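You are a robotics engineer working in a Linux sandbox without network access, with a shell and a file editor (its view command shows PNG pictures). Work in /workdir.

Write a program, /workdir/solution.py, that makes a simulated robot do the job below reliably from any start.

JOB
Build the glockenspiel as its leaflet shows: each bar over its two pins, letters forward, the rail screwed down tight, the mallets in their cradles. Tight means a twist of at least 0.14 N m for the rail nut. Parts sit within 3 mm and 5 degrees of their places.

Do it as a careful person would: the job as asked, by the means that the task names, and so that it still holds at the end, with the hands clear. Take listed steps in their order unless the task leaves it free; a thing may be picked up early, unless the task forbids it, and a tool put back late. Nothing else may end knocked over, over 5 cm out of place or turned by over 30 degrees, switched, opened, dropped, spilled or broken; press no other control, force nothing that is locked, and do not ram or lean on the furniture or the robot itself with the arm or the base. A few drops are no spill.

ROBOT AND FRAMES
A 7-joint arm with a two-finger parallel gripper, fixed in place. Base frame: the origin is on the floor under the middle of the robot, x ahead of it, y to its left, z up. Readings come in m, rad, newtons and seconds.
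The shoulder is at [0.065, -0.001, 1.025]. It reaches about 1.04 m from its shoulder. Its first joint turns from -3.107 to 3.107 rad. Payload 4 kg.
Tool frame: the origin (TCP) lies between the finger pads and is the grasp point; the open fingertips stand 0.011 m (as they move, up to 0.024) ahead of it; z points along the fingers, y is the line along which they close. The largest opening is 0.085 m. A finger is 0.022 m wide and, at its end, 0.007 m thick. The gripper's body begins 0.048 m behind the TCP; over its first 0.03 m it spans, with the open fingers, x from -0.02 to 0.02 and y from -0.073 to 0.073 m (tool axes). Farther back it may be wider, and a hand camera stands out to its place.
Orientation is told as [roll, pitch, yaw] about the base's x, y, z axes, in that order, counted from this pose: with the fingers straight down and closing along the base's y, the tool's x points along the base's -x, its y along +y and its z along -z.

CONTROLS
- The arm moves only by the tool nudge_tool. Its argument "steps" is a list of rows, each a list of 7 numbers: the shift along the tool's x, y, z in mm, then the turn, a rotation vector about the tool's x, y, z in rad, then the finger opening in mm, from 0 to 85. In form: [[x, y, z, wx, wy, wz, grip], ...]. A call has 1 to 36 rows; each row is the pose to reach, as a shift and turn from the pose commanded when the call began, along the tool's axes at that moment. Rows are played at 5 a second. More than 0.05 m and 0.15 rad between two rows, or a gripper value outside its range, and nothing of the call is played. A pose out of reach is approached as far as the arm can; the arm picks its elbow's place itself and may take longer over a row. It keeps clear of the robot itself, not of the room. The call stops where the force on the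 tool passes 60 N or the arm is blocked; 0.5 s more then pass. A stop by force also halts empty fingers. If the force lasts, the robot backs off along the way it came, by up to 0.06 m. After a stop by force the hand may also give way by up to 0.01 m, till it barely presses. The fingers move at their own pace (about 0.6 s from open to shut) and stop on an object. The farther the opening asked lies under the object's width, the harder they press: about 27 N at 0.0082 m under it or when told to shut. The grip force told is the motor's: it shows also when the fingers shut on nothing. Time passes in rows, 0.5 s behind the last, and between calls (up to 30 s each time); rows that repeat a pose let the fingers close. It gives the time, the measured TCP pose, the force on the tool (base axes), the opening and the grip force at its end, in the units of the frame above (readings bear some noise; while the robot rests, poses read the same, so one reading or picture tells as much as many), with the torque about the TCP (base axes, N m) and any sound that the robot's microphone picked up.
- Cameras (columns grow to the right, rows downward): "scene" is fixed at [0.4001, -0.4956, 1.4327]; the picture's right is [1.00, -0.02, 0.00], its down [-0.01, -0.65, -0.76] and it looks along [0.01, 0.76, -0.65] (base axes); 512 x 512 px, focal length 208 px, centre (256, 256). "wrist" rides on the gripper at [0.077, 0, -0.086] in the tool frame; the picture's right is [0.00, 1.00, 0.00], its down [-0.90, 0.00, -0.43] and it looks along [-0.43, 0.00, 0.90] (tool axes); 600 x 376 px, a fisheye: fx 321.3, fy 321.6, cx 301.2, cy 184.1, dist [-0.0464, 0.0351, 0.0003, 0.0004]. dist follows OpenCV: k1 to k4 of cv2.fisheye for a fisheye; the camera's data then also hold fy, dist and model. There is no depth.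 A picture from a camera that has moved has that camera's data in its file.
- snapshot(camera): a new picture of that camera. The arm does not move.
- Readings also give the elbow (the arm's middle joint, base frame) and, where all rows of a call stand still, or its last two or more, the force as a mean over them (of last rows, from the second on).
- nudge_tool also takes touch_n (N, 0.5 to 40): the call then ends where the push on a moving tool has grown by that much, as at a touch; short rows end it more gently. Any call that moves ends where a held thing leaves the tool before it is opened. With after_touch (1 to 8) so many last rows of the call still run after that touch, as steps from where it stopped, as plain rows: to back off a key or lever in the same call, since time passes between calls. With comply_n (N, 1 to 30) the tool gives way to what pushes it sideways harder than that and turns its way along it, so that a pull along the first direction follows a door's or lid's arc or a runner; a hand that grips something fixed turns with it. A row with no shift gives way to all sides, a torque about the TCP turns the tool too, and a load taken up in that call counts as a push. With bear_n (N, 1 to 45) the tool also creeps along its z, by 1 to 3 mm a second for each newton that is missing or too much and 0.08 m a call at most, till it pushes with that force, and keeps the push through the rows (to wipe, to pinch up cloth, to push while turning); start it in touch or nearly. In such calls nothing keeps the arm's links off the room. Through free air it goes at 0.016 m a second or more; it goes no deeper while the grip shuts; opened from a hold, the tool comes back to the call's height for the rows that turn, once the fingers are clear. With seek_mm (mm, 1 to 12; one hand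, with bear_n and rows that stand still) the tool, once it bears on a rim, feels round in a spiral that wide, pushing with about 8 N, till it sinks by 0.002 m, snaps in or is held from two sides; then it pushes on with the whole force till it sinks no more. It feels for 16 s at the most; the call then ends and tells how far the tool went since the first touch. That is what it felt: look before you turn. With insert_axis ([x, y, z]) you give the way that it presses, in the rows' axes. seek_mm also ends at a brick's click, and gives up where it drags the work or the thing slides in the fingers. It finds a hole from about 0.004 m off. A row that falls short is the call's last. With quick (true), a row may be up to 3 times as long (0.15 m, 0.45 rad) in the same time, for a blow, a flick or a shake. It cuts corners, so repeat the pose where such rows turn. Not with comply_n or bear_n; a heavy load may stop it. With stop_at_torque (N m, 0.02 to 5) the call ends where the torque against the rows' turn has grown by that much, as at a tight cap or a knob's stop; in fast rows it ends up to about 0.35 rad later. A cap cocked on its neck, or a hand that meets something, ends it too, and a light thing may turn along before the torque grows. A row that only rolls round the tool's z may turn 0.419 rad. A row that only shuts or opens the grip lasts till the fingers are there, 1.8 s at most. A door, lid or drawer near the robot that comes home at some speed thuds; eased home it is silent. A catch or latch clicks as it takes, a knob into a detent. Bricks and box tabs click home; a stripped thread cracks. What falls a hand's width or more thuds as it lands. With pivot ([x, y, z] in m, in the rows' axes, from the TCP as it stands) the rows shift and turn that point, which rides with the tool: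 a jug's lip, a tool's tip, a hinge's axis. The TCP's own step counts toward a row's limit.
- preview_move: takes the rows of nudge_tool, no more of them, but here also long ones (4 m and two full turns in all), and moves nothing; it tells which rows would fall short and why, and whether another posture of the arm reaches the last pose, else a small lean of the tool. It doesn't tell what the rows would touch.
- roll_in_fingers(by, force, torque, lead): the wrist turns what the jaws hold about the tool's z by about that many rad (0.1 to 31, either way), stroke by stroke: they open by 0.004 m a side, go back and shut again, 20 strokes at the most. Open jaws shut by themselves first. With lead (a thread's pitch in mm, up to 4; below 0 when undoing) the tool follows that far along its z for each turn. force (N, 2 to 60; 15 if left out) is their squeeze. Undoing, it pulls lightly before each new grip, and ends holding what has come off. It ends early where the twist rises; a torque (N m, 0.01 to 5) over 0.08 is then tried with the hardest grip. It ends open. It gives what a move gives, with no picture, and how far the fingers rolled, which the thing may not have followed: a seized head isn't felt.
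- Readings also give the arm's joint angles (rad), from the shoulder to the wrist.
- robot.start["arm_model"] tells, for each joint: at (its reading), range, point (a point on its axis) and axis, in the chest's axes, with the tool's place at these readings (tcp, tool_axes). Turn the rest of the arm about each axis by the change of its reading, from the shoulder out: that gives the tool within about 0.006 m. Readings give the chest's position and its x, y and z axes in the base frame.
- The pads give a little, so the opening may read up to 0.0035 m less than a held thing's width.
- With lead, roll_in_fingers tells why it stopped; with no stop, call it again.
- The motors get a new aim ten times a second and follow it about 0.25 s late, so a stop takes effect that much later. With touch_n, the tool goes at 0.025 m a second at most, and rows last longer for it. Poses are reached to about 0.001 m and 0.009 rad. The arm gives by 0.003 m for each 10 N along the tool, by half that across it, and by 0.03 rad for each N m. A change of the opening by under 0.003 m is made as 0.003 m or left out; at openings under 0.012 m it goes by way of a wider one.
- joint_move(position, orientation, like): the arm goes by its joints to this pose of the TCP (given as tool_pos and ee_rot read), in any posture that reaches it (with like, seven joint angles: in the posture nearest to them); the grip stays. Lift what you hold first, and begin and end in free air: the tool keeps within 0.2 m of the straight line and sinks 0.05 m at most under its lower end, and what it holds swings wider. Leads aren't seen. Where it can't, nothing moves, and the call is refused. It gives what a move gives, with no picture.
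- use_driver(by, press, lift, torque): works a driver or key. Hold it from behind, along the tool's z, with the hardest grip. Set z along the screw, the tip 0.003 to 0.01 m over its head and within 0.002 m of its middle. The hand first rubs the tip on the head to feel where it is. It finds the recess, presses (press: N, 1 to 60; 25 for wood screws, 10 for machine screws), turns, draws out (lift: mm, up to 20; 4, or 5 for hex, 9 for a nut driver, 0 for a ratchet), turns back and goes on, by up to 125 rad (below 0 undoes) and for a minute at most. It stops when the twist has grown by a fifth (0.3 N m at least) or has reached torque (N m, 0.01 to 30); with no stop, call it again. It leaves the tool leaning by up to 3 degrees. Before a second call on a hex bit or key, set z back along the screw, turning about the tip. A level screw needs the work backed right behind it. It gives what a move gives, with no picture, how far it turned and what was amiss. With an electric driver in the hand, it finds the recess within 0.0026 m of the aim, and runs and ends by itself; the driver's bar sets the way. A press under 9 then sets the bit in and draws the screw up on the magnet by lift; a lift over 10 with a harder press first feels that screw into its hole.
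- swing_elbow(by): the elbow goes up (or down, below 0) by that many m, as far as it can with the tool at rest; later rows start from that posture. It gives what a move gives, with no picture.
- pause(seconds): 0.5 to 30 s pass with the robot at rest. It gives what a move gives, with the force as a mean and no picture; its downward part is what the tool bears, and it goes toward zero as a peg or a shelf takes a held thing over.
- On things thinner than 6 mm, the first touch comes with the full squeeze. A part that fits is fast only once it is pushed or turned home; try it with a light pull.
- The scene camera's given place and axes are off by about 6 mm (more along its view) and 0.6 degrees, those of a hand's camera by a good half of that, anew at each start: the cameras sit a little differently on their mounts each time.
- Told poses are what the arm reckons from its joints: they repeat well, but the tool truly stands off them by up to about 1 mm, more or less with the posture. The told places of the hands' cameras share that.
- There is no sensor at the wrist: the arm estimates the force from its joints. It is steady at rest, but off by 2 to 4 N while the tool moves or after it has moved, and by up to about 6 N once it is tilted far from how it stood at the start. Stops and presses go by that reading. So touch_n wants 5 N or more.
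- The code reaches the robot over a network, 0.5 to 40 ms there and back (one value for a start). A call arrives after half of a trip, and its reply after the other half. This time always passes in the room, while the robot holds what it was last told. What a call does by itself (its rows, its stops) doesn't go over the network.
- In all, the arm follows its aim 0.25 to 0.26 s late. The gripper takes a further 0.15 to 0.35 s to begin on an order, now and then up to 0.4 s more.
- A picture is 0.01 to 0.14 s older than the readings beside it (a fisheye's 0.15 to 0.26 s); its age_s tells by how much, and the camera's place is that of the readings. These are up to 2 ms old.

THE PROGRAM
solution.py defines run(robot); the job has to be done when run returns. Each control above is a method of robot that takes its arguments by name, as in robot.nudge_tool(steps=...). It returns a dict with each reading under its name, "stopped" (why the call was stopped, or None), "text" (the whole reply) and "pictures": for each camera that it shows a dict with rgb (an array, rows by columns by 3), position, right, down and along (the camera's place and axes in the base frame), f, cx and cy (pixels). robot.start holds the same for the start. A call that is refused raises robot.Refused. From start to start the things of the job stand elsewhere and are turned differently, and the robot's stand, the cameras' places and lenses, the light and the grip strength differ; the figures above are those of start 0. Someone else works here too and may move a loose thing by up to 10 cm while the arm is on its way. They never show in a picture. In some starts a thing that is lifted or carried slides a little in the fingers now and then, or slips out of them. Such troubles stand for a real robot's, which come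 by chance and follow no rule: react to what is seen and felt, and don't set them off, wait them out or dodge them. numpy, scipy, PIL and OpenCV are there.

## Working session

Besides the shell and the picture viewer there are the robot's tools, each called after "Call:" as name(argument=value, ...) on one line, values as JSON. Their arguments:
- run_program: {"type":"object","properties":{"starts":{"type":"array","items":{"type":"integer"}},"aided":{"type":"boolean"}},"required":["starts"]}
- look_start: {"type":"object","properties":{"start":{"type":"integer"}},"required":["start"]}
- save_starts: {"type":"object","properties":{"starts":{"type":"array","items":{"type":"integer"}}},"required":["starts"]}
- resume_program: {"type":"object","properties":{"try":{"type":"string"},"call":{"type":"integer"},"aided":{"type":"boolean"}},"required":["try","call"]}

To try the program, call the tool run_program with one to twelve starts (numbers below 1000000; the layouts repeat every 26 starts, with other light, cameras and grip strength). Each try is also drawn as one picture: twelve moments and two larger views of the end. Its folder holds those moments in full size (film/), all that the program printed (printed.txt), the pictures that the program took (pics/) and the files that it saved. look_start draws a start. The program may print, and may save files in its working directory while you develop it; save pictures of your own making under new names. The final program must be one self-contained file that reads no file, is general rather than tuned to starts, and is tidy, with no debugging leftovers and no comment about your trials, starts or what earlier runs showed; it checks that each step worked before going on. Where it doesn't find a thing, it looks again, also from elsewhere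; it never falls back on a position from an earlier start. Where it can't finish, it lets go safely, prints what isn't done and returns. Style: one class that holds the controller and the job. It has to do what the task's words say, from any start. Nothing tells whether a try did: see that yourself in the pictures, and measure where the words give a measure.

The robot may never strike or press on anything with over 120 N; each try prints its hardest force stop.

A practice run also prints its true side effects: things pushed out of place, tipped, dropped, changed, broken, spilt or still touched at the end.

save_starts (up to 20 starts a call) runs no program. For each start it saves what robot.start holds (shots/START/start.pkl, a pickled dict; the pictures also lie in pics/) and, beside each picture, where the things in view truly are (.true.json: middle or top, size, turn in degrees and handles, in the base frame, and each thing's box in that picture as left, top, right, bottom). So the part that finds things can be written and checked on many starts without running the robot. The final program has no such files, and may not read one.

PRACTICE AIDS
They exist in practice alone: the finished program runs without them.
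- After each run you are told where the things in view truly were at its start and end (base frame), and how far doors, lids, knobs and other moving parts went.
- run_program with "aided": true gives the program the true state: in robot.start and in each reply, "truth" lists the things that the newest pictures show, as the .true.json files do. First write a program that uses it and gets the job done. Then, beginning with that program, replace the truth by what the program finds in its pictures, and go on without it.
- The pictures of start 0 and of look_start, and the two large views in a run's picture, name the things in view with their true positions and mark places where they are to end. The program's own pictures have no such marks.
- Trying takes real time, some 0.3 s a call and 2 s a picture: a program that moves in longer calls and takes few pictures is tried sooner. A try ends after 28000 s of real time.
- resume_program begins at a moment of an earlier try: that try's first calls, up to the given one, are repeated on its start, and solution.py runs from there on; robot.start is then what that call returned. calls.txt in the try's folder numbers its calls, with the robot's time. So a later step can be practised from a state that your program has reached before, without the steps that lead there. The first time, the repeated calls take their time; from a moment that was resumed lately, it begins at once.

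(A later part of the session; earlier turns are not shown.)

View /workdir/runs/069_start146/film.png

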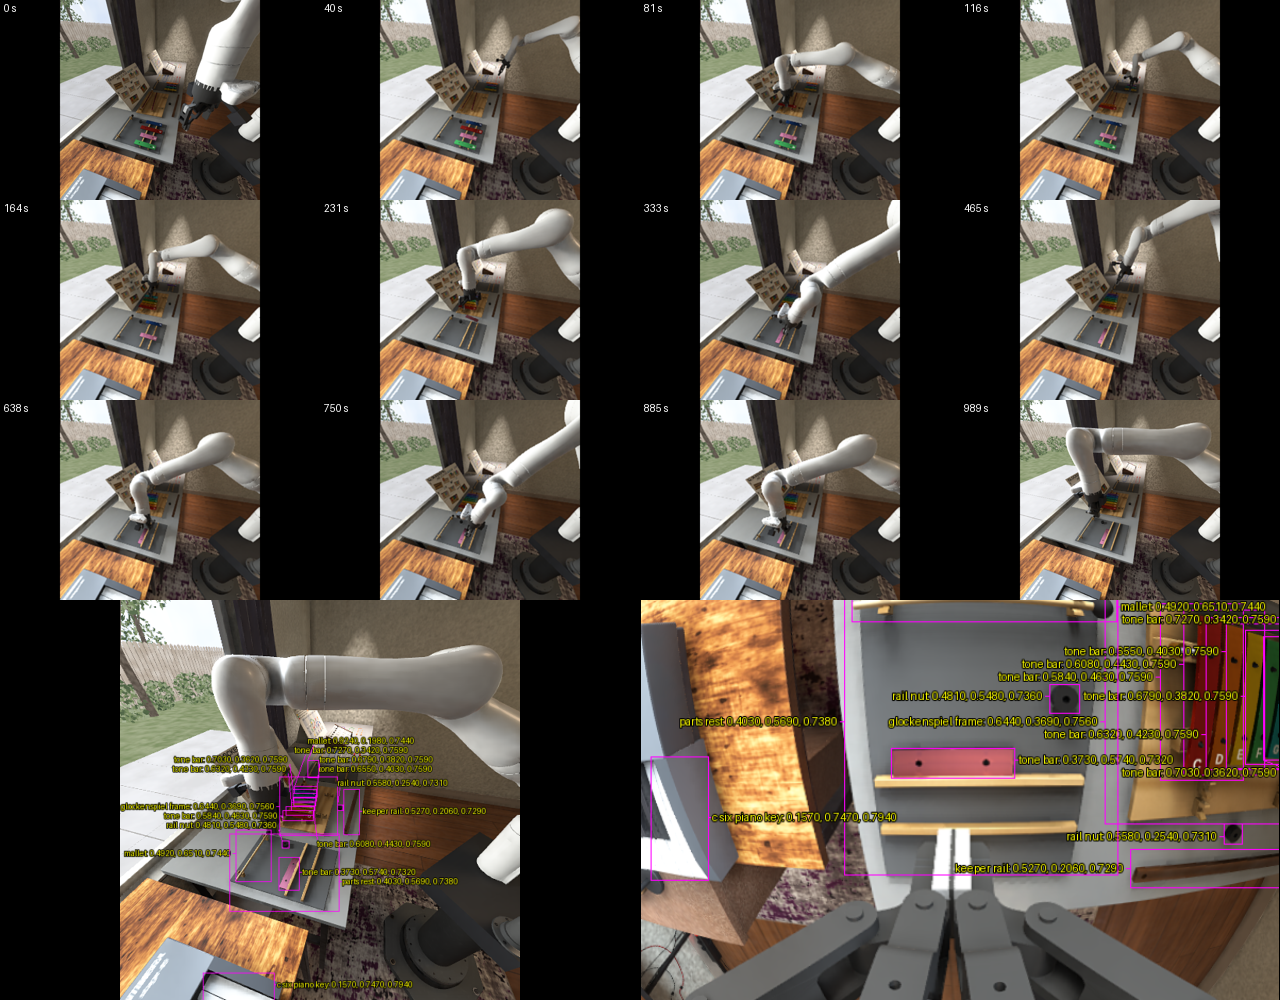

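```bash
cd /workdir/dev; cat p4_job.py
```

```text
    # ---------------------------------------------------------------- taking a part

    def strain(self, tool):
        """How awkward a pose is for the arm; infinite if it cannot take it."""
        if not self.reachable(tool, 2 * MM):
            return np.inf
        return (tilt_of(tool) + 0.1 * abs(wrap(yaw_of(tool) - self.bearing(tool[:3, 3])))
                + 15 * max(0, self.stretch(tool) - EASY_STRETCH) + 1.5 * (not self.reachable(tool)))

    def effort(self, tool, opening, obstacles):
        """The strain of a pose, and more where the hand has little room; infinite if it has none."""
        strain = self.strain(tool)
        if strain == np.inf:
            return strain
        boxes = placed(tool, hand_boxes(opening))
        room, to_leaflet = clearance(boxes, obstacles[:-1]), clearance(boxes, obstacles[-1:])
        if room < 0.4 * MM or to_leaflet < -9 * MM:
            return np.inf
        return (strain + 100 * max(0, 4 * MM - room)
                + 20 * max(0, 15 * MM - to_leaflet) + 200 * max(0, 3 * MM - to_leaflet))

    def easiest(self, tools, opening, obstacles):
        """The least sum of cost and effort among some tool poses, each with a cost, and the index of that pose."""
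        least, best = np.inf, 0
        for bound, index in sorted((cost + self.strain(tool), index) for index, (cost, tool) in enumerate(tools)):
            if bound >= least:
                break
            cost, tool = tools[index]
            least, best = min((least, best), (cost + self.effort(tool, opening, obstacles), index))
        return least, best

    def choose_seat(self, part, held, seats, obstacles):
        """The cost of the easiest of some seats for a part that is held so, and that seat."""
        frame, back = shifted(self.frame, part.hover * UP), inv(held)
        tools = [(extra, frame @ seat @ back) for extra, seat in seats]
        cost, index = self.easiest(tools, part.width + 7 * MM, obstacles)
        return cost, seats[index][1] if seats else part.seat

    def choose_grip(self, part, grips, seats):
        """The tool's pose in the part's axes, and the opening, that suit both taking it and one of the seats."""
        obstacles, least, best = self.obstacles(part), np.inf, None
        ways = [(extra + self.strain(part.pose @ grip), extra, grip) for extra, grip in grips]
        openings = [(0, part.width + 13 * MM), (0.15, part.width + 8 * MM), (0.4, part.width + 5 * MM)]
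        for bound, extra, grip in sorted(ways, key=lambda way: way[0]):
            if bound >= least:
                break
            tools = [shifted(part.pose @ grip, high * UP) for high in (0, APPROACH)]
            failed = sum(np.all(np.less(gap(tools[0], tried), (12 * MM, 0.35))) for tried in part.tried)
            extra += 0.3 * failed ** 2 if failed < 4 else np.inf
            cost, opening = min((extra + narrow + max(self.effort(tool, opening, obstacles) for tool in tools), opening)
                                for narrow, opening in openings)
            if cost < least:
                cost += self.choose_seat(part, inv(grip), seats, obstacles)[0]
            if cost < least:
                least, best = cost, (grip, opening)
        return best

    def lay_bys(self, part, avoid=()):
        """Free places across the mats or before the frame, as seats; the more room round one, the less it costs."""
        obstacles, seats = [*self.obstacles(part), *avoid], []
        if part.kind == 'rail':
            spots = [self.frame @ flat((x, y, part.half[2]))
                     for x, y in product(np.linspace(-0.03, 0.03, 7), (-0.15, -0.135))]
        else:
            spots = [mat @ flat((x, y, MAT[2] + part.half[2]), yaw)
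                     for mat, x, y, yaw in product(self.mats, (-0.02, 0.02), np.linspace(0, 0.09, 7), (-0.25, 0, 0.25))]
        for spot in spots:
            margins = sum(clearance([(spot, part.half + np.array(room) * MM)], obstacles) > 0
                          for room in ((3, 6, 0), (10, 18, 0), (10, 30, 0)))
            seats += [(2 / margins, inv(self.frame) @ spot @ flat((0, 0, 0), turn)) for turn in (0, np.pi) if margins]
        return seats

    def handy(self, part, spots, grips, seats):
        """The spots, each with the added cost of taking a part on from there by one of the grips to a seat."""
        obstacles, rated = self.obstacles(part), []
        grips = [(extra + self.choose_seat(part, inv(grip), seats, obstacles)[0], grip) for extra, grip in grips]
        for cost, spot in spots:
            tools = [(extra, self.frame @ spot @ grip) for extra, grip in grips if extra < np.inf]
            rated.append((cost + self.easiest(tools, part.width + 11 * MM, obstacles)[0], spot))
        return rated

    def errands(self, part):
        """What may be done with a part, the most useful first, each with the grips and the seats for it.
        What lies askew is laid on a free spot, and what lies the wrong way up is turned over there."""
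        if not part.face_down and not part.on_edge:
            yield self.put, part.grips, [(cost + 0.15 * gap(part.pose, self.frame @ seat)[1], seat)
                                         for cost, seat in part.seats]
        grips, spots = part.grips, self.lay_bys(part)
        if part.kind == 'mallet':
            grips, spots = grips + part.turning, [(cost, spot) for cost, spot in spots if spot[0, 0] > 0]
        elif part.kind == 'nut' and (part.on_edge or part.face_down):
            tip = pose(turn=(0, -1.05, 0)) if part.on_edge else pose(5 * MM * UP, (0, 1.35, 0))
            stands = [(cost, spot @ flat((0, 0, 0), yaw) @ tip) for (cost, spot), yaw in product(spots, (0, np.pi / 2))]
            if part.on_edge:
                yield self.roll_over, grips, stands
            for side in (1.4, -1.4, 1.0, -1.0, 2.0, -2.0) if part.face_down else ():
                part.pose = flat(part.pose[:3, 3], self.bearing(part.pose[:3, 3]) + side)
                yield self.roll_over, part.turning, stands
        elif part.on_edge:
            yield self.roll_over, grips, [(cost, spot @ pose(turn=(roll, 0, 0)))
                                          for (cost, spot), roll in product(spots, (-0.7, 0.7))]
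        elif part.face_down:
            foot = pose((part.length / 2, 0, 0))
            stands = [(cost + 4 * angle, spot @ foot @ pose(turn=(0, angle, 0)) @ inv(foot) @ pose(turn=np.pi * axis))
                      for (cost, spot), angle, axis in product(spots, (1.2, 1.3, 1.4), np.eye(3)[:2])]
            yield self.tip_over, part.turning, stands
            spots = self.handy(part, spots, part.turning, stands)
        elif part.kind == 'bar':
            spots = self.handy(part, spots, grips[::2], part.seats)
        yield self.lay_down, grips, spots
        roll = np.arctan2(part.pose[2, 1], part.pose[2, 2])
        upright = pose(turn=(-roll, 0, 0)) @ pose(-0.8 * part.half[1] * abs(np.sin(roll)) * UP)
        yield (self.lay_down, [(cost, upright @ grip) for cost, grip in grips],
               [(cost, spot @ inv(upright)) for cost, spot in spots])

    def easiest_push(self, way, by, spots, turns, obstacles):
        """The cost and the pose of the easiest push with the shut fingers, at one of some spots in the axes `way`."""
        def effort(tool):
            return max(self.effort(shifted(tool, share * by + 2 * MM * UP), 0.0, obstacles)
                       for share in (0, 0.3, 0.7, 1))

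        tools = [way @ pose(spot) @ grip_at(0, 0, turn, lean, 0.0)
                 for spot, turn, lean in product(spots, turns, (0, 0.3, 0.6, 0.9))]
        return min(((effort(tool), tool) for tool in tools), key=lambda push: push[0])

    def slides(self, part):
        """Ways to slide a part to where it can be gripped, the easiest first: each a cost, the pose
        of the shut fingers behind the part or on its top, which of the two it is, and the shift."""
        obstacles, level, ways = self.obstacles(part), flat(part.pose[:3, 3], yaw_of(part.pose)), []
        least = min(clearance([(shifted(level, MM * UP), part.half)], obstacles), 0) - MM
        front = min(apply(inv(self.frame), level[:3, 3])[1], -0.15) - 5 * MM
        turns = np.arange(16) * np.pi / 8
        for angle in turns[::2]:
            way, square = level @ flat((0, 0, 0), angle), abs(np.sin(2 * angle)) < 0.5
            depth = part.half[round(abs(np.sin(angle)))]
            topples = part.on_edge and square and depth == part.half.min()
            for distance in np.arange(15, 125, 10) * MM:
                there = shifted(level, distance * way[:3, 0])
                if (clearance([(shifted(there, MM * UP), part.half)], obstacles) < least
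                        or apply(inv(self.frame), there[:3, 3])[1] < front):
                    break
                if clearance(bulk(part, shifted(there, 20 * MM * UP)), obstacles) < 0:
                    continue
                if topples or any(self.effort(there @ grip, part.width + 11 * MM, obstacles) < 2.5
                                  for _, grip in part.grips):
                    by = (distance + 6 * MM) * way[:3, 0]
                    cost, tool = self.easiest_push(way, by, [part.half * UP], turns, obstacles)
                    ways.append((cost + 10 * distance + 1, tool, True, by))
                    if part.kind == 'nut' or square:
                        high = part.half[2] - 6 * MM if topples else MM - part.half[2]
                        spots = [(-depth - 15 * MM, side, high) for side in (0, -5 * MM, 5 * MM)]
                        cost, tool = self.easiest_push(way, by, spots, turns[::4], obstacles)
                        ways.append((cost + 10 * distance, tool, False, by))
                    break
        return sorted((way for way in ways if way[0] < np.inf), key=lambda way: way[0])

    def slide(self, part, ways):
        """Pushes or draws a part to a freer spot, by another way if one has failed."""
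        _, tool, on_top, by = ways[sum(gap(part.pose, other)[0] < 8 * MM for other in part.stuck) % len(ways)]
        part.stuck.append(part.pose)
        self.travel(shifted(tool, APPROACH * UP), 0.0)
        self.lower(self.rows(self.aim, shifted(tool, -5 * MM * UP * on_top), 0.003))
        if on_top:
            self.move(shifted(self.aim, by), step=0.004, bear_n=9)
        else:
            self.move(shifted(self.aim, 2 * MM * UP * bool(self.reading['stopped'])))
            self.move(shifted(self.aim, by), step=0.004, touch_n=14)
            self.move(shifted(self.aim, -3 * MM * unit(by)))
        part.pose = shifted(part.pose, (self.tool - tool)[:3, 3] * (1, 1, 0))

    def make_room(self, part):
        """Slides a part that cannot be gripped. If it does not slide, a part that stands in the way is laid aside."""
        ways = self.slides(part)
        print('   slides', [(round(float(w[0]), 1), w[2], np.round(w[3] @ self.frame[:3, :2] * 1e3).tolist()) for w in ways])  # DEV
        others = self.neighbours(part, 0.1) if not ways or len(part.stuck) > 1 else []
        for other in sorted(others, key=lambda other: len(other.tried)):
            place, other.pose = other.pose, None
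            shifts = [0 * UP] if self.plan(part, self.errands) else [] if ways else [by for *_, by in self.slides(part)]
            other.pose = place
            if shifts and self.examine(other, place):
                other.done, spots = False, self.lay_bys(other, bulk(part, shifted(part.pose, shifts[0])))
                if self.fetch(other, lambda _: [(self.lay_down, other.grips, spots)]):
                    return
        if ways:
            self.slide(part, ways)

    def plan(self, part, errands):
        """The best errand that a grip allows, its seats, that grip and the opening."""
        for errand, grips, seats in errands(part):
            way = self.choose_grip(part, grips, seats)
            if way:
                return errand, seats, *way
        return None

    def fetch(self, part, errands):
        """Brings the open fingers over a part, makes sure that it still lies there, takes it and runs one of
        the errands. Returns which, or None if there is no room for the fingers."""
        for _ in range(3):
            plan = self.plan(part, errands)
            if not plan:
                return None
            errand, seats, grip, opening = plan
            self.travel(shifted(part.pose @ grip, APPROACH * UP), opening)
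            view = self.look()
            slack = (2, 2, 0, 0, 0, 40) if part.kind == 'nut' else (4, 4, 0, 0, 0, 40)
            place, share = self.fit([view], part.outline, part.pose, slack, (10, 7, 5, 3, 2, 1.5))
            mark = max(self.likeness(view, part, place), self.agreement(view, part, place),
                       share * (part.on_edge or part.face_down))
            print(part.name, 'seen', errand.__name__, fmt(inv(self.frame) @ place), round(mark, 2), 'tool', fmt(inv(self.frame) @ self.tool), opening)  # DEV
            distance, angle = gap(part.pose, place)
            if mark < 0.58 or distance < 7 * MM and angle < 0.15:
                break
            part.pose = place
        part.tried.append(part.pose @ grip)
        if mark < 0.58 or distance > 7 * MM:
            raise Setback('it is not where it was')
        part.pose = place
        self.pick(part, grip)
        errand(part, seats)
        return errand

    def lower(self, poses, force=6.0):
        """Goes down through poses until the hand touches. Returns how far it is still above the last."""
        self.play(poses, touch_n=force)
        return self.tool[2, 3] - poses[-1][2, 3]

    def holding(self):
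        return self.reading['gripper_force'] > 8 and -3.6 * MM < self.reading['width'] - self.part.width < 3 * MM

    def pick(self, part, grip):
        """Goes down round a part, closes the fingers on it and lifts it."""
        tool = part.pose @ grip
        self.move(shifted(tool, APPROACH * 0.6 * UP), step=0.01, rest=0)
        short = self.lower(self.rows(self.aim, tool, 0.004) + [tool] * 2)
        if short > 2 * MM:
            short = self.lower(self.rows(self.aim, tool, 0.002) + [tool] * 2)
        if short > {'nut': 5, 'rail': 4}.get(part.kind, 2) * MM:
            part.tried.append(tool)
            raise Setback('the fingers met something on their way down')
        if self.reading['stopped']:
            self.move(shifted(self.aim, 1.5 * MM * UP))
        self.set_fingers(0.0)
        self.part, self.held = part, inv(self.tool) @ part.pose
        self.held[1, 3] = 0
        print('   gripped', self.reading['width'], self.reading['gripper_force'], fmt(grip @ inv(self.tool) @ part.pose), round(short * 1e3, 1))  # DEV
        if not self.holding():
            raise Setback('the fingers did not close on it')
        self.carry(shifted(self.aim, 20 * MM * UP), step=0.007)

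    def carry(self, tool, **options):
        why = self.move(tool, rest=2, **options)
        if why or not self.holding():
            raise Setback(why or 'it slipped out of the fingers')
< truncated lines 255-305 >
...etback('it slipped out of the fingers')
            view = self.look()
            frame = self.follow_frame([view], bulk(part, self.check_hold(view)))
            nearby = [(extra + gap(seat, other)[1], other) for extra, other in seats]
            cost, seat = self.choose_seat(part, self.held, nearby, self.obstacles())
            if cost == np.inf:
                raise Setback('it cannot be seated the way it is held')
            target = shifted(frame @ seat, part.hover * UP) @ inv(self.held)
            distance, angle = gap(self.tool, target)
            if distance < 3 * MM and angle < 0.03:
                break
            self.carry(target, step=0.005)
        return frame @ seat

    def descent(self, seat, high, low, step, wiggle=0.0, swing=0.0, about=(0, 0, 0), dip=0.0):
        """Tool poses that sink the held part between two heights over its seat. It circles by
        `wiggle`, swings about its point `about`, and that point hangs lowest by the angle `dip`."""
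        poses, pivot = [], apply(seat, about)
        count = int(np.ceil((high - low) / step))
        for k, z in enumerate(np.linspace(high, low, count + 1)):
            share, phase = min(1, k / 2, (count - k) / 2), k * np.pi / 3
            shift = wiggle * share * np.array([np.cos(phase), np.sin(phase), 0]) + z * UP
            turn = swing * share * np.sin(phase) * UP + dip * np.cross(UP, unit(pivot - seat[:3, 3]))
            poses.append(pose(pivot + shift, turn) @ pose(-pivot) @ seat @ inv(self.held))
        return poses

    def feel_for_stud(self):
        """Circles ever wider with the nut bearing on the stud's tip, until it drops on."""
        start = self.tool
        for angles in np.arange(36).reshape(-1, 3) * np.pi / 6:
            self.play([shifted(start, np.array([radius * np.cos(angle), radius * np.sin(angle), -2]) * MM)
                       for angle, radius in zip(angles, 0.7 + 0.14 * angles)])
            print('   feel', np.round((self.tool-start)[:3,3]@self.frame[:3,:3]*1e3,1), self.reading['ft_force'])  # DEV
            if self.tool[2, 3] < start[2, 3] - 1.4 * MM:
                break
        self.aim = self.tool

    def sink(self, part, seat, wide):
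        """Lowers the held part onto its pins, studs or cradles, circling that widely. Tells whether it went on."""
        if part.kind == 'bar':
            short = self.lower(self.descent(seat, 12 * MM, 5.8 * MM, 0.8 * MM, 0.6 * wide))
            allowed = 1.8 * MM
        elif part.kind == 'mallet':
            short = self.lower(self.descent(seat, 13 * MM, 1 * MM, 1 * MM))
            allowed = 3 * MM
        elif part.kind == 'nut':
            poses, allowed = self.descent(seat, 13 * MM, 7 * MM, 0.35 * MM, 0.6 * MM), 2 * MM
            short = self.lower(poses, 5)
            if short > allowed:
                print('   touch', np.round((self.tool-poses[-1])[:3,3]@self.frame[:3,:3]*1e3,1), self.reading['ft_force'])  # DEV
                self.feel_for_stud()
                short = self.lower(self.rows(self.aim, shifted(self.aim, (poses[-1] - self.aim)[2, 3] * UP), MM), 5)
        else:
            near = (np.sign(self.held[0, 0]) * STUD_X, 0, 0)
            self.play(self.descent(seat, 21 * MM, 15.5 * MM, 0.3 * MM, 1.1 * wide, 0, near, 0.014)
                      + self.descent(seat, 15.2 * MM, 10 * MM, 0.3 * MM, 0, 0.01, near, 0.014), touch_n=9)
            state(self, '   rail')  # DEV
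            short = np.inf if self.reading['stopped'] else self.lower(self.descent(seat, 11 * MM, 0.5 * MM, 1 * MM), 8)
            allowed = 12 * MM
        print('   sink', round(short * 1e3, 1), fmt(inv(seat) @ self.tool @ self.held), (self.reading['stopped'] or '')[:40])  # DEV
        return short < allowed

    def release(self):
        part = self.part
        part.pose = self.tool @ self.held
        self.set_fingers(part.width + 7 * MM)
        self.part, across = None, self.aim[:3, 1]
        self.move(shifted(self.aim, 25 * MM * unit(UP - across * across[2])), step=0.008, rest=2)

    def put(self, part, seats):
        """Sets the held part in its place and lets it go; if it does not go on, it is lifted and aimed anew."""
        for wide in (0.8, 0.8, 1.3, 1.8):
            seat = self.aim_at_seat(part, seats)
            if self.sink(part, seat, wide * MM) and self.holding():
                self.release()
                return
            self.carry(shifted(seat, part.hover * UP) @ inv(self.held), step=0.004)
        raise Setback('it does not go onto its place')

    def offset(self, views, part):
        """A part's pose at its seat, and how far its ends are beside and above that; infinite if it is not there."""
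        others = [box for other in self.kit if other.done and other is not part and other.seat[2, 3] >= part.seat[2, 3]
                  for box in bulk(other, self.frame @ other.seat)]
        seat = self.follow_frame(views, bulk(part, self.frame @ part.seat)) @ part.seat
        slack = {'nut': (2, 2, 3, 50, 50, 0), 'mallet': (4, 2, 2, 0, 15, 20),
                 'rail': (3, 3, 3, 20, 15, 10), 'bar': (3, 3, 4, 15, 60, 30)}[part.kind]
        place, share = max((self.fit(views, part.outline, shifted(seat, high * UP), slack, (6, 4, 3, 2, 1.5), others)
                            for high in (0, 3 * MM, 6 * MM)[:3 if part.kind == 'nut' else 1]), key=lambda fit: fit[1])
        ends = np.array([[-0.6], [0.6]]) * part.half * (1, 0, 0)
        errors = apply(place, ends) - apply(seat, ends)
        print('   sits', part.name, len(views), fmt(inv(seat) @ place), round(share, 2))  # DEV
        mistaken = part.kind == 'bar' and share < 0.8 and self.judge(views, part, place) < 0.4
        if share < (0.68 if part.kind == 'rail' else 0.45) or mistaken or errors[:, 2].min() < -5 * MM:
            return place, np.inf, np.inf
        return place, np.linalg.norm(errors[:, :2], axis=1).max(), errors[:, 2].max()

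    def near_seat(self, part):
        return part.pose is not None and not part.on_edge and any(
            np.all(np.less(gap(part.pose, self.frame @ seat), (20 * MM, 0.5))) for _, seat in part.seats)

    def sits(self, part, views=None):
        """Whether a part lies in its place; a nut may still stand high on its stud."""
        place, *errors = self.offset(views or self.close_views(part, self.frame @ part.seat), part)
        seated = np.all(errors < np.array({'nut': (3, 9.5), 'mallet': (2.2, 6.5)}.get(part.kind, (3, 3.5))) * MM)
        if seated:
            part.pose = place
        return seated

    def check_seat(self, part):
        """Looks at a part that has just been let go. A nut has to rest on the start of the thread."""
        if not self.sits(part, [self.look()] if part.kind == 'bar' else None):
            raise Setback('it does not sit in its place')
        if part.kind == 'nut' and (part.pose - self.frame @ part.seat)[2, 3] < 3 * MM:
            part.face_down = True
            raise Setback('it slides over the thread this way up')

    # ---------------------------------------------------------------- screwing

    def choose_stroke(self, nut):
        """The tool poses of one clockwise stroke round a stud, as upright and as long as reach allows."""
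        centre, obstacles = flat(apply(self.frame, nut.seat[:3, 3])), self.obstacles(nut)
        for lean, swing in ((0, 1.1), (0.15, 0.9), (0.3, 0.8), (0.45, 0.75), (0.6, 0.6), (0.75, 0.5)):
            for middle in self.bearing(centre[:3, 3]) + np.array([0, -0.3, 0.3]):
                stroke = [centre @ grip_at(0, -4 * MM, middle + turn, lean, nut.width, corner=0.3)
                          for turn in np.linspace(swing, -swing, round(16 * swing) + 1)]
                if all(self.stretch(tool) < 0.715 and self.effort(tool, 0.028, obstacles) < np.inf for tool in stroke):
                    return stroke, 2 * swing
        raise Failure(f'the {nut.name} is out of reach')

    def twist(self, nut, stroke):
        """Makes one stroke on a nut with the hardest grip. Counts the signs that the nut stood fast: the
        twist ends the stroke, or the pads slip and ride up its knurls, which widens the opening."""
        self.aim = blend(self.aim, self.tool, 0.6)
        self.play(stroke[:1] * 2)
        self.set_fingers(0.0)
        narrowest, count = self.reading['width'], 4 if len(stroke) > 10 else 2
        if abs(narrowest - nut.width) > 3.6 * MM:
            nut.pose = None
            raise Setback('the fingers did not close on it')
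        for first in range(1, len(stroke), count):
            stopped = self.play(stroke[first:first + count], stop_at_torque=TWIST)
            narrowest = min(narrowest, self.reading['width'])
            knurls = min(2, int((self.reading['width'] - narrowest) / KNURL))
            if stopped or knurls:
                break
        if stopped and 'torque' not in stopped:
            raise Setback(f'the stroke ended early: {stopped}')
        self.log.append(f"{(self.reading['width'] - narrowest) * 1e3:.1f}{'S' if stopped else ''}")  # DEV
        self.set_fingers(0.029)
        self.move(stroke[0], rest=0)
        return bool(stopped) + knurls

    def screw(self, nut):
        """Turns a nut until it stands fast stroke after stroke, and looks whether it is down on the rail."""
        stroke, angle = self.choose_stroke(nut)
        self.unflip()
        self.travel(shifted(stroke[0], APPROACH * UP), 0.03)
        if self.lower(self.rows(self.aim, stroke[0], 0.004) + stroke[:1]) > 3 * MM:
            raise Setback('the fingers met something on their way down')
        fast = 0
        self.log = []  # DEV
        for _ in range(int(11 * 2 * np.pi / angle)):
            signs = self.twist(nut, stroke)
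            fast = fast + signs if signs else 0
            if fast >= 4:
                break
        print('   screw', round(angle, 2), round(len(self.log) * angle / 2 / np.pi, 1), *self.log)  # DEV
        self.move(shifted(self.aim, APPROACH * UP), step=0.01)
        if fast < 4 or self.offset(self.close_views(nut, self.frame @ nut.seat), nut)[2] > 1.5 * MM:
            raise Setback('it is not yet tight on the rail')

    # ---------------------------------------------------------------- the job

    def set_down(self):
        """Puts a held part back where it was taken, or else onto what lies under it, and lifts the hand."""
        part = self.part
        if part is not None and self.holding():
            home = part.pose @ inv(self.held)
            with suppress(Setback):
                self.move(shifted(self.aim, 15 * MM * UP), step=0.005)
                self.travel(shifted(home, APPROACH * UP))
            self.lower(self.rows(self.aim, shifted(self.aim, (self.table - self.aim[2, 3]) * UP), 0.003))
        if part is not None:
            part.pose = flat((self.tool @ self.held)[:3, 3], yaw_of(self.tool @ self.held))
            self.part = None
        if self.opening == 0 and (part is not None or self.reading['width'] > 2 * MM):
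            self.set_fingers(min(self.reading['width'] + 9 * MM, 0.085))
        self.rise(0.11)

    def unflip(self):
        """Takes the empty hand high up and turns the wrist back, if that has flipped over."""
        if self.reading['joint angles'][5] < 0:
            print('FLIPPED', np.round(self.reading['joint angles'], 2))  # DEV
            perch = self.perch(self.bearing(self.frame[:3, 3]))
            for _ in range(3):
                with suppress(Setback):
                    self.travel(perch)
            self.unwind(perch)

    def install(self, part):
        """Takes a part to its place. After each setback it looks afresh where the part and the frame are."""
        for attempt in range(25):
            try:
                self.unflip()
                if attempt > 1:
                    self.check_frame()
                seated = self.near_seat(part) and self.sits(part)
                if not seated and (attempt or part.pose is None or self.near_seat(part) or part.face_down
                                   or part.kind == 'nut'):
                    self.locate(part)
                    for nut in (other for other in self.neighbours(part, 0) if other.kind == 'nut'):
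                        self.examine(nut, nut.pose)
                    seated = self.near_seat(part) and self.sits(part)
                if not seated or part.face_down:
                    errand = self.fetch(part, self.errands)
                    if errand is None:
                        self.make_room(part)
                        raise Setback('there was no room for the fingers')
                    if errand != self.put:
                        continue
                    self.check_seat(part)
                if part.kind == 'nut':
                    self.screw(part)
                part.done = True
                return
            except (Setback, self.robot.Refused) as why:
                print(f'The {part.name}: {why}.')
                self.set_down()
        raise Failure(f'the {part.name} could not be fitted')

    def complete(self, kind):
        """Installs all parts of a kind, and again those that a last look does not find in their places."""
        parts = [part for part in self.kit if part.kind == kind]
        for _ in range(3):
            for part in parts:
                if not part.done:
                    self.install(part)
            if kind in ('rail', 'nut'):
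                return
            views = self.close_views(parts[0], self.frame @ parts[len(parts) // 2].seat)
            for part in parts:
                part.done = self.sits(part, views) or self.sits(part)
            if all(part.done for part in parts):
                return
        raise Failure(f'the {kind}s do not stay in their places')

    def prepare(self):
        """Finds the frame, the leaflet and the parts."""
        for _ in range(3):
            try:
                self.find_frame()
                self.calibrate()
                return self.take_stock()
            except (Setback, self.robot.Refused) as why:
                print(f'Getting ready: {why}.')
                self.rise(0.25)
        raise Failure('the work cannot be made out')

    def rise(self, height):
        self.move(shifted(self.aim, UP * max(0, self.table + height - self.aim[2, 3])), step=0.015, rest=2)
        self.aim = self.tool

    def build(self):
        """Does the leaflet's steps in their order, clears the hand away and tells how far the job got."""
        try:
            self.prepare()
            for kind in ('bar', 'rail', 'nut', 'mallet'):
                self.complete(kind)
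        except (Setback, Failure, self.robot.Refused) as why:
            print(f'Stopped: {why}.')
        with suppress(Setback, self.robot.Refused):
            self.set_down()
            self.rise(0.2)
        missing = [part.name for part in self.kit if not part.done]
        print('Not done: ' + ', '.join(missing) + '.' if missing else 'The glockenspiel is built.')


def run(robot):
    Builder(robot).build()
```

```bash
cd /workdir/dev; sed -n 30,400p p0_head.py
```

```text
STUD_X, COLLAR_Z, STUD_Z = 146 * MM, 43 * MM, 62 * MM
RAIL_HALF, RAIL_HOLE = np.array([158, 9, 4]) * MM, 3.5 * MM
NUT_RADIUS, NUT_HEIGHT, NUT_BORE = 11 * MM, 12 * MM, 3.2 * MM
SHAFT_RADIUS, TAIL_X, HEAD_X, HEAD_RADIUS = 3.5 * MM, -100 * MM, 98 * MM, 9.5 * MM
CRADLE_Y, CRADLE_Z = (-65.5 * MM, -91.5 * MM), 25.5 * MM
MAT = np.array([100, 150, 5]) * MM          # the bars and mallets come on two such mats
MAT_BARS_Y, MAT_MALLET_Y, SLAT_Z, REST_MALLET_Z = -60 * MM, 121 * MM, 15 * MM, 19 * MM
LEAFLET_WIDTH, LEAFLET_HEIGHT, LEAFLET_LEAN = 420 * MM, 300 * MM, 0.49
PLATE_COLOUR = np.array([1.0, 0.72, 0.44])
PALE_HUE = 27.5                   # from here on wood is the plate's or a slat's, not the dark rail's
TABLE_Z = 0.725                   # first guess of a table's height; it is measured
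WORK_AREA = (0.5, 0.36)           # how far from the frame's middle a part is sought

# The hand.
UPPER_ARM, FOREARM, WRIST_TO_TCP = 0.4208, 0.3143, 0.3095
EASY_STRETCH, FULL_STRETCH = 0.69, 0.729
MOUNT_PLACE, MOUNT_ANGLES = (0.0768, 0.0, -0.0866), (-0.445, 0.0, np.pi / 2)
PAD_HALF = 11 * MM
APPROACH = 32 * MM                # the fingers wait this far over a part for a last look
SURVEYS = ((0.29, 0.0), (0.25, 0.06), (0.25, -0.06))      # camera distance, shift of the looks
TWIST = 0.4                       # N m at which a stroke on a nut ends
KNURL = 0.34 * MM                 # the least that the fingers part when their pads slip round a nut


def pose(place=(0, 0, 0), turn=(0, 0, 0)):
    """A pose from a place and a rotation vector or matrix."""
    out = np.eye(4)
    out[:3, :3] = turn if np.ndim(turn) == 2 else Rotation.from_rotvec(turn).as_matrix()
    out[:3, 3] = place
    return out


def flat(place, yaw=0.0):
    return pose(place, (0, 0, yaw))


def inv(a):
    return pose(-a[:3, 3] @ a[:3, :3], a[:3, :3].T)


def apply(a, points):
    return np.asarray(points) @ a[:3, :3].T + a[:3, 3]


def shifted(a, by):
    return pose(a[:3, 3] + by, a[:3, :3])


def rotvec(a):
    return Rotation.from_matrix(a[:3, :3]).as_rotvec()


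def gap(a, b):
    """The distance and the angle between two poses."""
    d = inv(a) @ b
    return np.linalg.norm(d[:3, 3]), np.linalg.norm(rotvec(d))


def blend(a, b, share):
    d = inv(a) @ b
    return a @ pose(d[:3, 3] * share, rotvec(d) * share)


def yaw_of(a):
    return np.arctan2(a[1, 0], a[0, 0])


def tilt_of(a):
    return np.arccos(np.clip(abs(a[2, 2]), 0, 1))


def wrap(angle):
    return (angle + np.pi) % (2 * np.pi) - np.pi


def unit(v):
    v = np.asarray(v, float)
    return v / (np.linalg.norm(v, axis=-1, keepdims=True) + 1e-12)


def hand(place, heading, lean=0.0):
    """A tool pose with the camera on the side `heading` and the fingers leaning that way."""
    ahead = np.array([np.cos(heading), np.sin(heading), 0.0])
    x = np.cos(lean) * ahead + np.sin(lean) * UP
    z = np.sin(lean) * ahead - np.cos(lean) * UP
    return pose(place, np.column_stack([x, np.cross(z, x), z]))


def hue_and_saturation(colours):
    return cv2.cvtColor(np.nanmedian(colours, 0).astype(np.float32)[None, None], cv2.COLOR_RGB2HSV)[0, 0, :2]


def tint_match(part, colours):
    """How well the colours on a part's face suit it, from 0 to 1. A bar is glossy and may glare white."""
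    if not len(colours):
        return 0.0
    glossy = part.kind == 'bar'
    colours = colours if glossy else np.median(colours, 0, keepdims=True)
    hue, saturation, value = cv2.cvtColor(np.float32(colours)[None], cv2.COLOR_RGB2HSV)[0].T
    suits = ((hue - part.hues[0] + 12) % 360 < np.ptp(part.hues) + 24) & (saturation > (0.25 if glossy else 0.15))
    glares = (colours.min(1) > 150) & (value > 205) & glossy
    return min(np.maximum(suits, 0.7 * glares).mean() / 0.8, 1) ** 2


def tip_length(opening):
    """How far the fingertips stand ahead of the TCP at an opening."""
    return np.interp(opening / MM, [0, 12, 25, 35, 45, 60, 85], [24.2, 24.6, 24.2, 23.4, 22.2, 19.1, 11.3]) * MM


# Outlines are rows of: point, tangent, outward direction, colour change going outward (0: any).

def marks(points, tangents, outward, tint=(0, 0, 0)):
    return np.hstack(np.broadcast_arrays(np.atleast_2d(points), tangents, outward, np.asarray(tint, float)))


def line(a, b, outward, tint=(0, 0, 0), step=4 * MM, least=6):
    a, b = np.asarray(a, float), np.asarray(b, float)
    length = np.linalg.norm(b - a)
    spare = min(1.5 * MM / length, 0.3)
    share = np.linspace(spare, 1 - spare, max(least, int(length / step)))[:, None]
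    return marks(a + share * (b - a), unit(b - a), unit(outward), tint)


def ring(centre, radius, tint=(0, 0, 0), angles=np.arange(12) * np.pi / 6):
    out = np.column_stack([np.cos(angles), np.sin(angles), 0 * angles])
    return marks(np.asarray(centre) + radius * out, np.cross(UP, out), out, tint)


def box_outline(eye, place, half, tint=(0, 0, 0), step=4 * MM, creases=False):
    """The silhouette of a box with the pose `place`, as seen from `eye`, and the creases within it."""
    eye, axes, rows = apply(inv(place), eye), np.eye(3), []
    for (along, i, j), si, sj in product(((0, 1, 2), (1, 0, 2), (2, 0, 1)), (-1, 1), (-1, 1)):
        facing = np.array([si * eye[i] - half[i], sj * eye[j] - half[j]]) / np.linalg.norm(eye)
        if (facing.prod() < 0 or creases and facing.min() > 0.2) and half[along] > 3 * MM:
            middle = si * half[i] * axes[i] + sj * half[j] * axes[j]
            ends = apply(place, [middle - half[along] * axes[along], middle + half[along] * axes[along]])
            rows.append(line(*ends, place[:3, :3] @ (si * axes[i] + sj * axes[j]), tint, step))
    return np.vstack(rows)


def rod_outline(eye, a, b, radius, tint=(0, 0, 0), least=3):
    a, b = np.asarray(a, float), np.asarray(b, float)
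    side = unit(np.cross(b - a, eye - a))
    return np.vstack([line(a + s * radius * side, b + s * radius * side, s * side, tint, least=least) for s in (-1, 1)])


def ball_outline(eye, centre, radius, away, tint=(0, 0, 0), spread=1.2, count=7):
    """The part of a ball's silhouette that faces `away`."""
    sight = unit(np.asarray(centre) - eye)
    side = unit(np.cross(sight, away))
    angles = np.linspace(-spread, spread, count)[:, None]
    out = np.cos(angles) * np.cross(side, sight) + np.sin(angles) * side
    return marks(centre + radius * out, np.cross(sight, out), out, tint)


def post_outline(eye, foot, radius, height, tint, count=7):
    """An upright cylinder: the near rim of its foot and its sides."""
    foot = np.asarray(foot, float)
    arc = np.arctan2(*(eye - foot)[1::-1]) + np.linspace(-1.3, 1.3, count)
    return np.vstack([ring(foot, radius, tint, arc), rod_outline(eye, foot, foot + height * UP, radius, tint, least=2)])


def plate_outline(eye):
    """The silhouette of the frame's plate, which stands on feet and has rounded edges."""
    half = np.r_[PLATE[:2], (PLATE[2] - FEET) / 2]
    rows = box_outline(eye, pose((FEET + half[2]) * UP), half - BEVEL, (-0.7, 0, 0.7))
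    normal = unit(np.cross(rows[:, 3:6], rows[:, :3] - eye))
    rows[:, :3] += BEVEL * normal * np.sign((normal * rows[:, 6:9]).sum(1, keepdims=True))
    return rows


def frame_outline(eye):
    """The two felts, the plate, the pins, and the studs with their collars."""
    rows = [box_outline(eye, flat((0, ROW_Y, FELT_Z - 0.65 * MM)), np.array([125.85, 4.92, 0.65]) * MM, (0.3, 1, 0)),
            box_outline(eye, flat((0, -2.57 * MM, FELT_Z - 0.65 * MM), 0.1138), np.array([128.65, 5.87, 0.65]) * MM,
                        (0.3, 1, 0)),
            plate_outline(eye)]
    for x, y in PINS:
        rows.append(post_outline(eye, (x, y, FELT_Z + 0.6 * MM), 2 * MM, 7.25 * MM, (1, 0, 0), 4))
        rows.append(ball_outline(eye, (x, y, FELT_Z + 7.85 * MM), 2 * MM, UP, (1, 0, 0), count=4))
    for x in (-STUD_X, STUD_X):
        rows.append(post_outline(eye, (x, ROW_Y, 30.8 * MM), 6.65 * MM, 12 * MM, (-0.3, -0.3, 1)))
        rows.append(rod_outline(eye, (x, ROW_Y, 52 * MM), (x, ROW_Y, STUD_Z - MM), 3 * MM, least=5))
    return np.vstack(rows)


def bar_outline(index, eye):
    """A bar has its origin in its middle and its letter at the end toward -x."""
    length = BAR_LENGTHS[index]
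    top = np.sign(eye[2]) * BAR_HEIGHT / 2
    holes = [ring((s * NODE * length, 0, top), BAR_HOLE) for s in (-1, 1) if abs(unit(eye)[2]) > 0.4]
    half = np.array([length, BAR_WIDTH, BAR_HEIGHT]) / 2
    return np.vstack([box_outline(eye, pose(), half, step=2.5 * MM, creases=True), *holes])


def rail_outline(eye):
    top = np.copysign(RAIL_HALF[2], eye[2])
    holes = [ring((s * STUD_X, 0, top), RAIL_HOLE) for s in (-1, 1) if abs(unit(eye)[2]) > 0.4]
    return np.vstack([box_outline(eye, pose(), RAIL_HALF, creases=True), *holes])


def nut_outline(eye):
    """A nut's silhouette, the crease over its wall, and its bore unless the eye looks through that from close by."""
    top, angles, distance = np.copysign(NUT_HEIGHT / 2, eye[2]) * UP, np.arange(36) * np.pi / 18, np.linalg.norm(eye)
    wall = (eye[0] * np.cos(angles) + eye[1] * np.sin(angles) - NUT_RADIUS) / distance
    face = (abs(eye[2]) - NUT_HEIGHT / 2) / distance
    rows = [ring(top, NUT_RADIUS, angles=angles[(wall * face <= 0) | (np.minimum(wall, face) > 0.25)]),
            ring(-top, NUT_RADIUS, angles=angles[wall > 0])]
    if wall.max() > 0.25:
        rows.append(rod_outline(eye, -top, top, NUT_RADIUS, least=2 if face > 0.5 else 6))
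    if face > 0.5 and (wall.max() > 0.25 or distance > 0.14):
        rows.append(ring(top, NUT_BORE, (0.6, 0.6, 0.6), angles[::2]))
    return np.vstack(rows)


def turned_outline(outline, order, eye):
    """The outline of a thing that stands on its edge, with its axes in another order."""
    rows = outline(eye[np.argsort(order)])
    return np.hstack([rows[:, first:first + 3][:, order] for first in (0, 3, 6)] + [rows[:, 9:]])


def mallet_outline(eye):
    """By the light, the shaft is brighter or just paler than what lies under it; its points take turns to try both."""
    axis = np.array([1.0, 0, 0])
    shaft = rod_outline(eye, TAIL_X * axis, (HEAD_X - HEAD_RADIUS + 0.6 * MM) * axis, SHAFT_RADIUS, (-1, 0, 0.4))
    shaft[::2, 9:] = (0.5, 0, -1)
    head = ball_outline(eye, HEAD_X * axis, HEAD_RADIUS, axis, (0.6, 0.6, 0.6), spread=2.3, count=30)
    return np.vstack([shaft, head])


def leaflet_outline(_eye):
    """The leaflet has its origin on the table under the middle of its lower edge."""
    left, up = np.array([-LEAFLET_WIDTH / 2, 0, 0]), np.array([0, np.sin(LEAFLET_LEAN), np.cos(LEAFLET_LEAN)])
    tint = (-1.3, -0.3, 1.4)
    return np.vstack([line(left, -left, -up, tint, 10 * MM)] +
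                     [line(s * left, s * left + LEAFLET_HEIGHT * up, s * left, tint, 10 * MM) for s in (-1, 1)])


def box_points(half, step):
    """Points along the edges of a box."""
    rows = []
    for along, i, j in ((0, 1, 2), (1, 0, 2), (2, 0, 1)):
        run = np.linspace(-1, 1, max(2, int(2 * half[along] / step) + 2))
        for si in (-1, 1):
            for sj in (-1, 1):
                edge = np.zeros((len(run), 3))
                edge[:, along], edge[:, i], edge[:, j] = run, si, sj
                rows.append(edge * half)
    return np.vstack(rows)


def span(low, high):
    """A box, as pose and half sizes, from two corners in millimetres."""
    low, high = np.array(low) * MM, np.array(high) * MM
    return pose((low + high) / 2), np.abs(high - low) / 2


def finger_boxes(opening):
    """Boxes round the pads, fingers and knuckles, in the tool's axes."""
    w, tip, boxes = opening / 2 / MM, tip_length(opening) / MM, []
    for s in (-1, 1):
        boxes += [span((-11, s * w, tip - 38), (11, s * (w + 7), tip)),
                  span((-8, s * (w + 7), tip - 40), (8, s * (w + 13), tip - 3)),
                  span((-19, s * (w + 1), -60), (19, s * (w + 34), tip - 41))]
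    return boxes


def hand_boxes(opening):
    """The fingers, the palm, the wrist, the camera and the plug behind it."""
    return finger_boxes(opening) + [span((-12, -71, -88), (12, 71, -48)), span((-46, -46, -340), (46, 46, -78)),
                                    span((46, -66, -135), (115, 66, -72)), span((-70, -15, -135), (-40, 15, -95))]


def frame_boxes():
    """The plate, the two ribs, the pins, the studs with their collars, and the cradles."""
    front, half = span((-134, -9, 0), (134, 9, 32))
    boxes = [span((-160, -108, 0), (160, 108, 12)), span((-156, 58, 0), (156, 77, 32)),
             (flat((0, -2.6 * MM, 0), 0.1138) @ front, half)]
    boxes += [span((x - 2.5, y - 2.5, 30), (x + 2.5, y + 2.5, 42)) for x, y in PINS / MM]
    for x in (-146, 146):
        boxes += [span((x - 7, 60, 30), (x + 7, 75, 43)), span((x - 4, 64, 40), (x + 4, 71, 62))]
    return boxes + [span((x - 4, -102, 0), (x + 4, -55, 32)) for x in (-76, 80)]


def mat_boxes():
    """The mat, the two slats under the bars and the two posts under the mallet."""
    return [span((-100, -150, -10), (100, 150, 3)),
            span((-100, -91, 0), (100, -82, 14)), span((-100, -38, 0), (100, -29, 14)),
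            span((-81, 109, 0), (-71, 132, 26)), span((75, 109, 0), (85, 132, 26))]


def leaflet_boxes(spare=0):
    """The leaning sheet with the prop behind it."""
    sheet, half = span((-210 - spare, -1, -5), (210 + spare, 175, 301))
    return [(pose(turn=(-LEAFLET_LEAN, 0, 0)) @ sheet, half)]


def placed(place, boxes):
    return [(place @ box, half) for box, half in boxes]


def clearance(ones, others):
    """The least gap between two lists of boxes, by their separating axes; pairs that are far apart are left out."""
    (a, half_a), (b, half_b) = (map(np.array, zip(*boxes)) for boxes in (ones, others))
    apart = (np.linalg.norm(b[None, :, :3, 3] - a[:, None, :3, 3], axis=2)
             - np.linalg.norm(half_a, axis=1)[:, None] - np.linalg.norm(half_b, axis=1))
    i, j = np.nonzero(apart <= max(apart.min(), 20 * MM))
    back = a[i, :3, :3].swapaxes(1, 2)
    turn, shift = back @ b[j, :3, :3], back @ (b[j] - a[i])[:, :3, 3:]
    own, theirs = np.broadcast_to(np.eye(3), turn.shape), turn.swapaxes(1, 2)
    axes = unit(np.concatenate([own, theirs, np.cross(own[:, :, None], theirs[:, None]).reshape(-1, 9, 3)], 1))
    gaps = np.abs(axes @ shift) - np.abs(axes) @ half_a[i, :, None] - np.abs(axes @ turn) @ half_b[j, :, None]
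    return gaps.max(1).min()


def behind(eye, points, boxes, margin=1.2 * MM):
    """Which points the boxes hide from the eye."""
    hit = np.zeros(len(points), bool)
    for place, half in boxes:
        start, ends = apply(inv(place), eye), apply(inv(place), points)
        shares = (np.array([-1, 1])[:, None, None] * (half + margin) - start) / (ends - start + 1e-12)
        enter, leave = shares.min(0).max(1), shares.max(0).min(1)
        hit |= (enter < leave) & (enter < 1) & (leave > 0)
    return hit


def grip_at(x, z, heading, lean, width, corner=0.87):
    """A tool pose in a part's axes; the pads reach down to the height z and close on the place x,
    which lies that far toward their lower corner when they lean."""
    tool, tip = hand((0, 0, 0), heading, lean), tip_length(width)
    middle = apply(tool, (-corner * PAD_HALF * np.tanh(lean / 0.4), 0, tip))
    lowest = apply(tool, [(-PAD_HALF, 0, tip), (PAD_HALF, 0, tip)])[:, 2].min()
    return shifted(tool, (x - middle[0], -middle[1], z - lowest))


def make_part(kind, name, seat, turns, forms, **facts):
    """A part of the kit.

    seat: its pose in the frame's axes; seats: the same with the turns that may be added, each with a
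    cost; hover: how far over its seat it is just clear; rest: the height of its origin as it comes;
    length, hues: of its coloured face; turning: the grips that turn it over or round; tried, stuck:
    where it has been gripped and pushed; top: where a nut's upper face looks once it is set on its rim.
    Its forms, lying flat and standing on its edge, differ in these facts. half: the half sizes of a
    box round it; width: what the fingers close on; grips: the ways to hold it, each with a cost.
    """
    return SimpleNamespace(kind=kind, name=name, seat=seat, seats=[(cost, seat @ turn) for cost, turn in turns],
                           forms=forms, pose=None, done=False, face_down=False, top=UP, tried=[], stuck=[],
                           **forms[0], **facts)


def slab_forms(outline, half, spots, depth):
    """The forms of a bar or the rail, which is gripped at these spots, each with its cost, down to that depth."""
    def form(on_edge, outline, half, depth):
        width, leans = 2 * half[1], np.arange(-4, 5) * 0.15
        grips = [(cost + 400 * high + (lean < 0), grip_at(x * np.cos(heading), high - depth, heading, lean, width))
                 for (cost, x), high, heading, lean in product(spots, (0, 1.5 * MM), (0, np.pi), leans)]
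        return dict(on_edge=on_edge, outline=outline, half=half, width=width, grips=grips)

    order = [0, 2, 1]
    return [form(False, outline, half, depth), form(True, partial(turned_outline, outline, order), half[order], 0)]


def make_bar(index):
    """A bar is best gripped in its middle; to turn it over, the leaning fingers take it by one end."""
    length = BAR_LENGTHS[index]
    spots = [(20 * abs(x), x) for x in np.linspace(-1, 1, 9) * (length / 2 - 8 * MM)]
    half = np.array([length, BAR_WIDTH, BAR_HEIGHT]) / 2
    forms = slab_forms(partial(bar_outline, index), half, spots, half[2])
    turning = [(0, grip_at((12 * MM - length / 2) * np.cos(heading), -BAR_HEIGHT / 2, heading, lean, BAR_WIDTH))
               for heading, lean in product((0, np.pi), (0.6, 0.7, 0.8, 0.9))]
    seat = flat((PIN_X[index], ROW_Y - NODE * length, FELT_Z + BAR_HEIGHT / 2), np.pi / 2)
```

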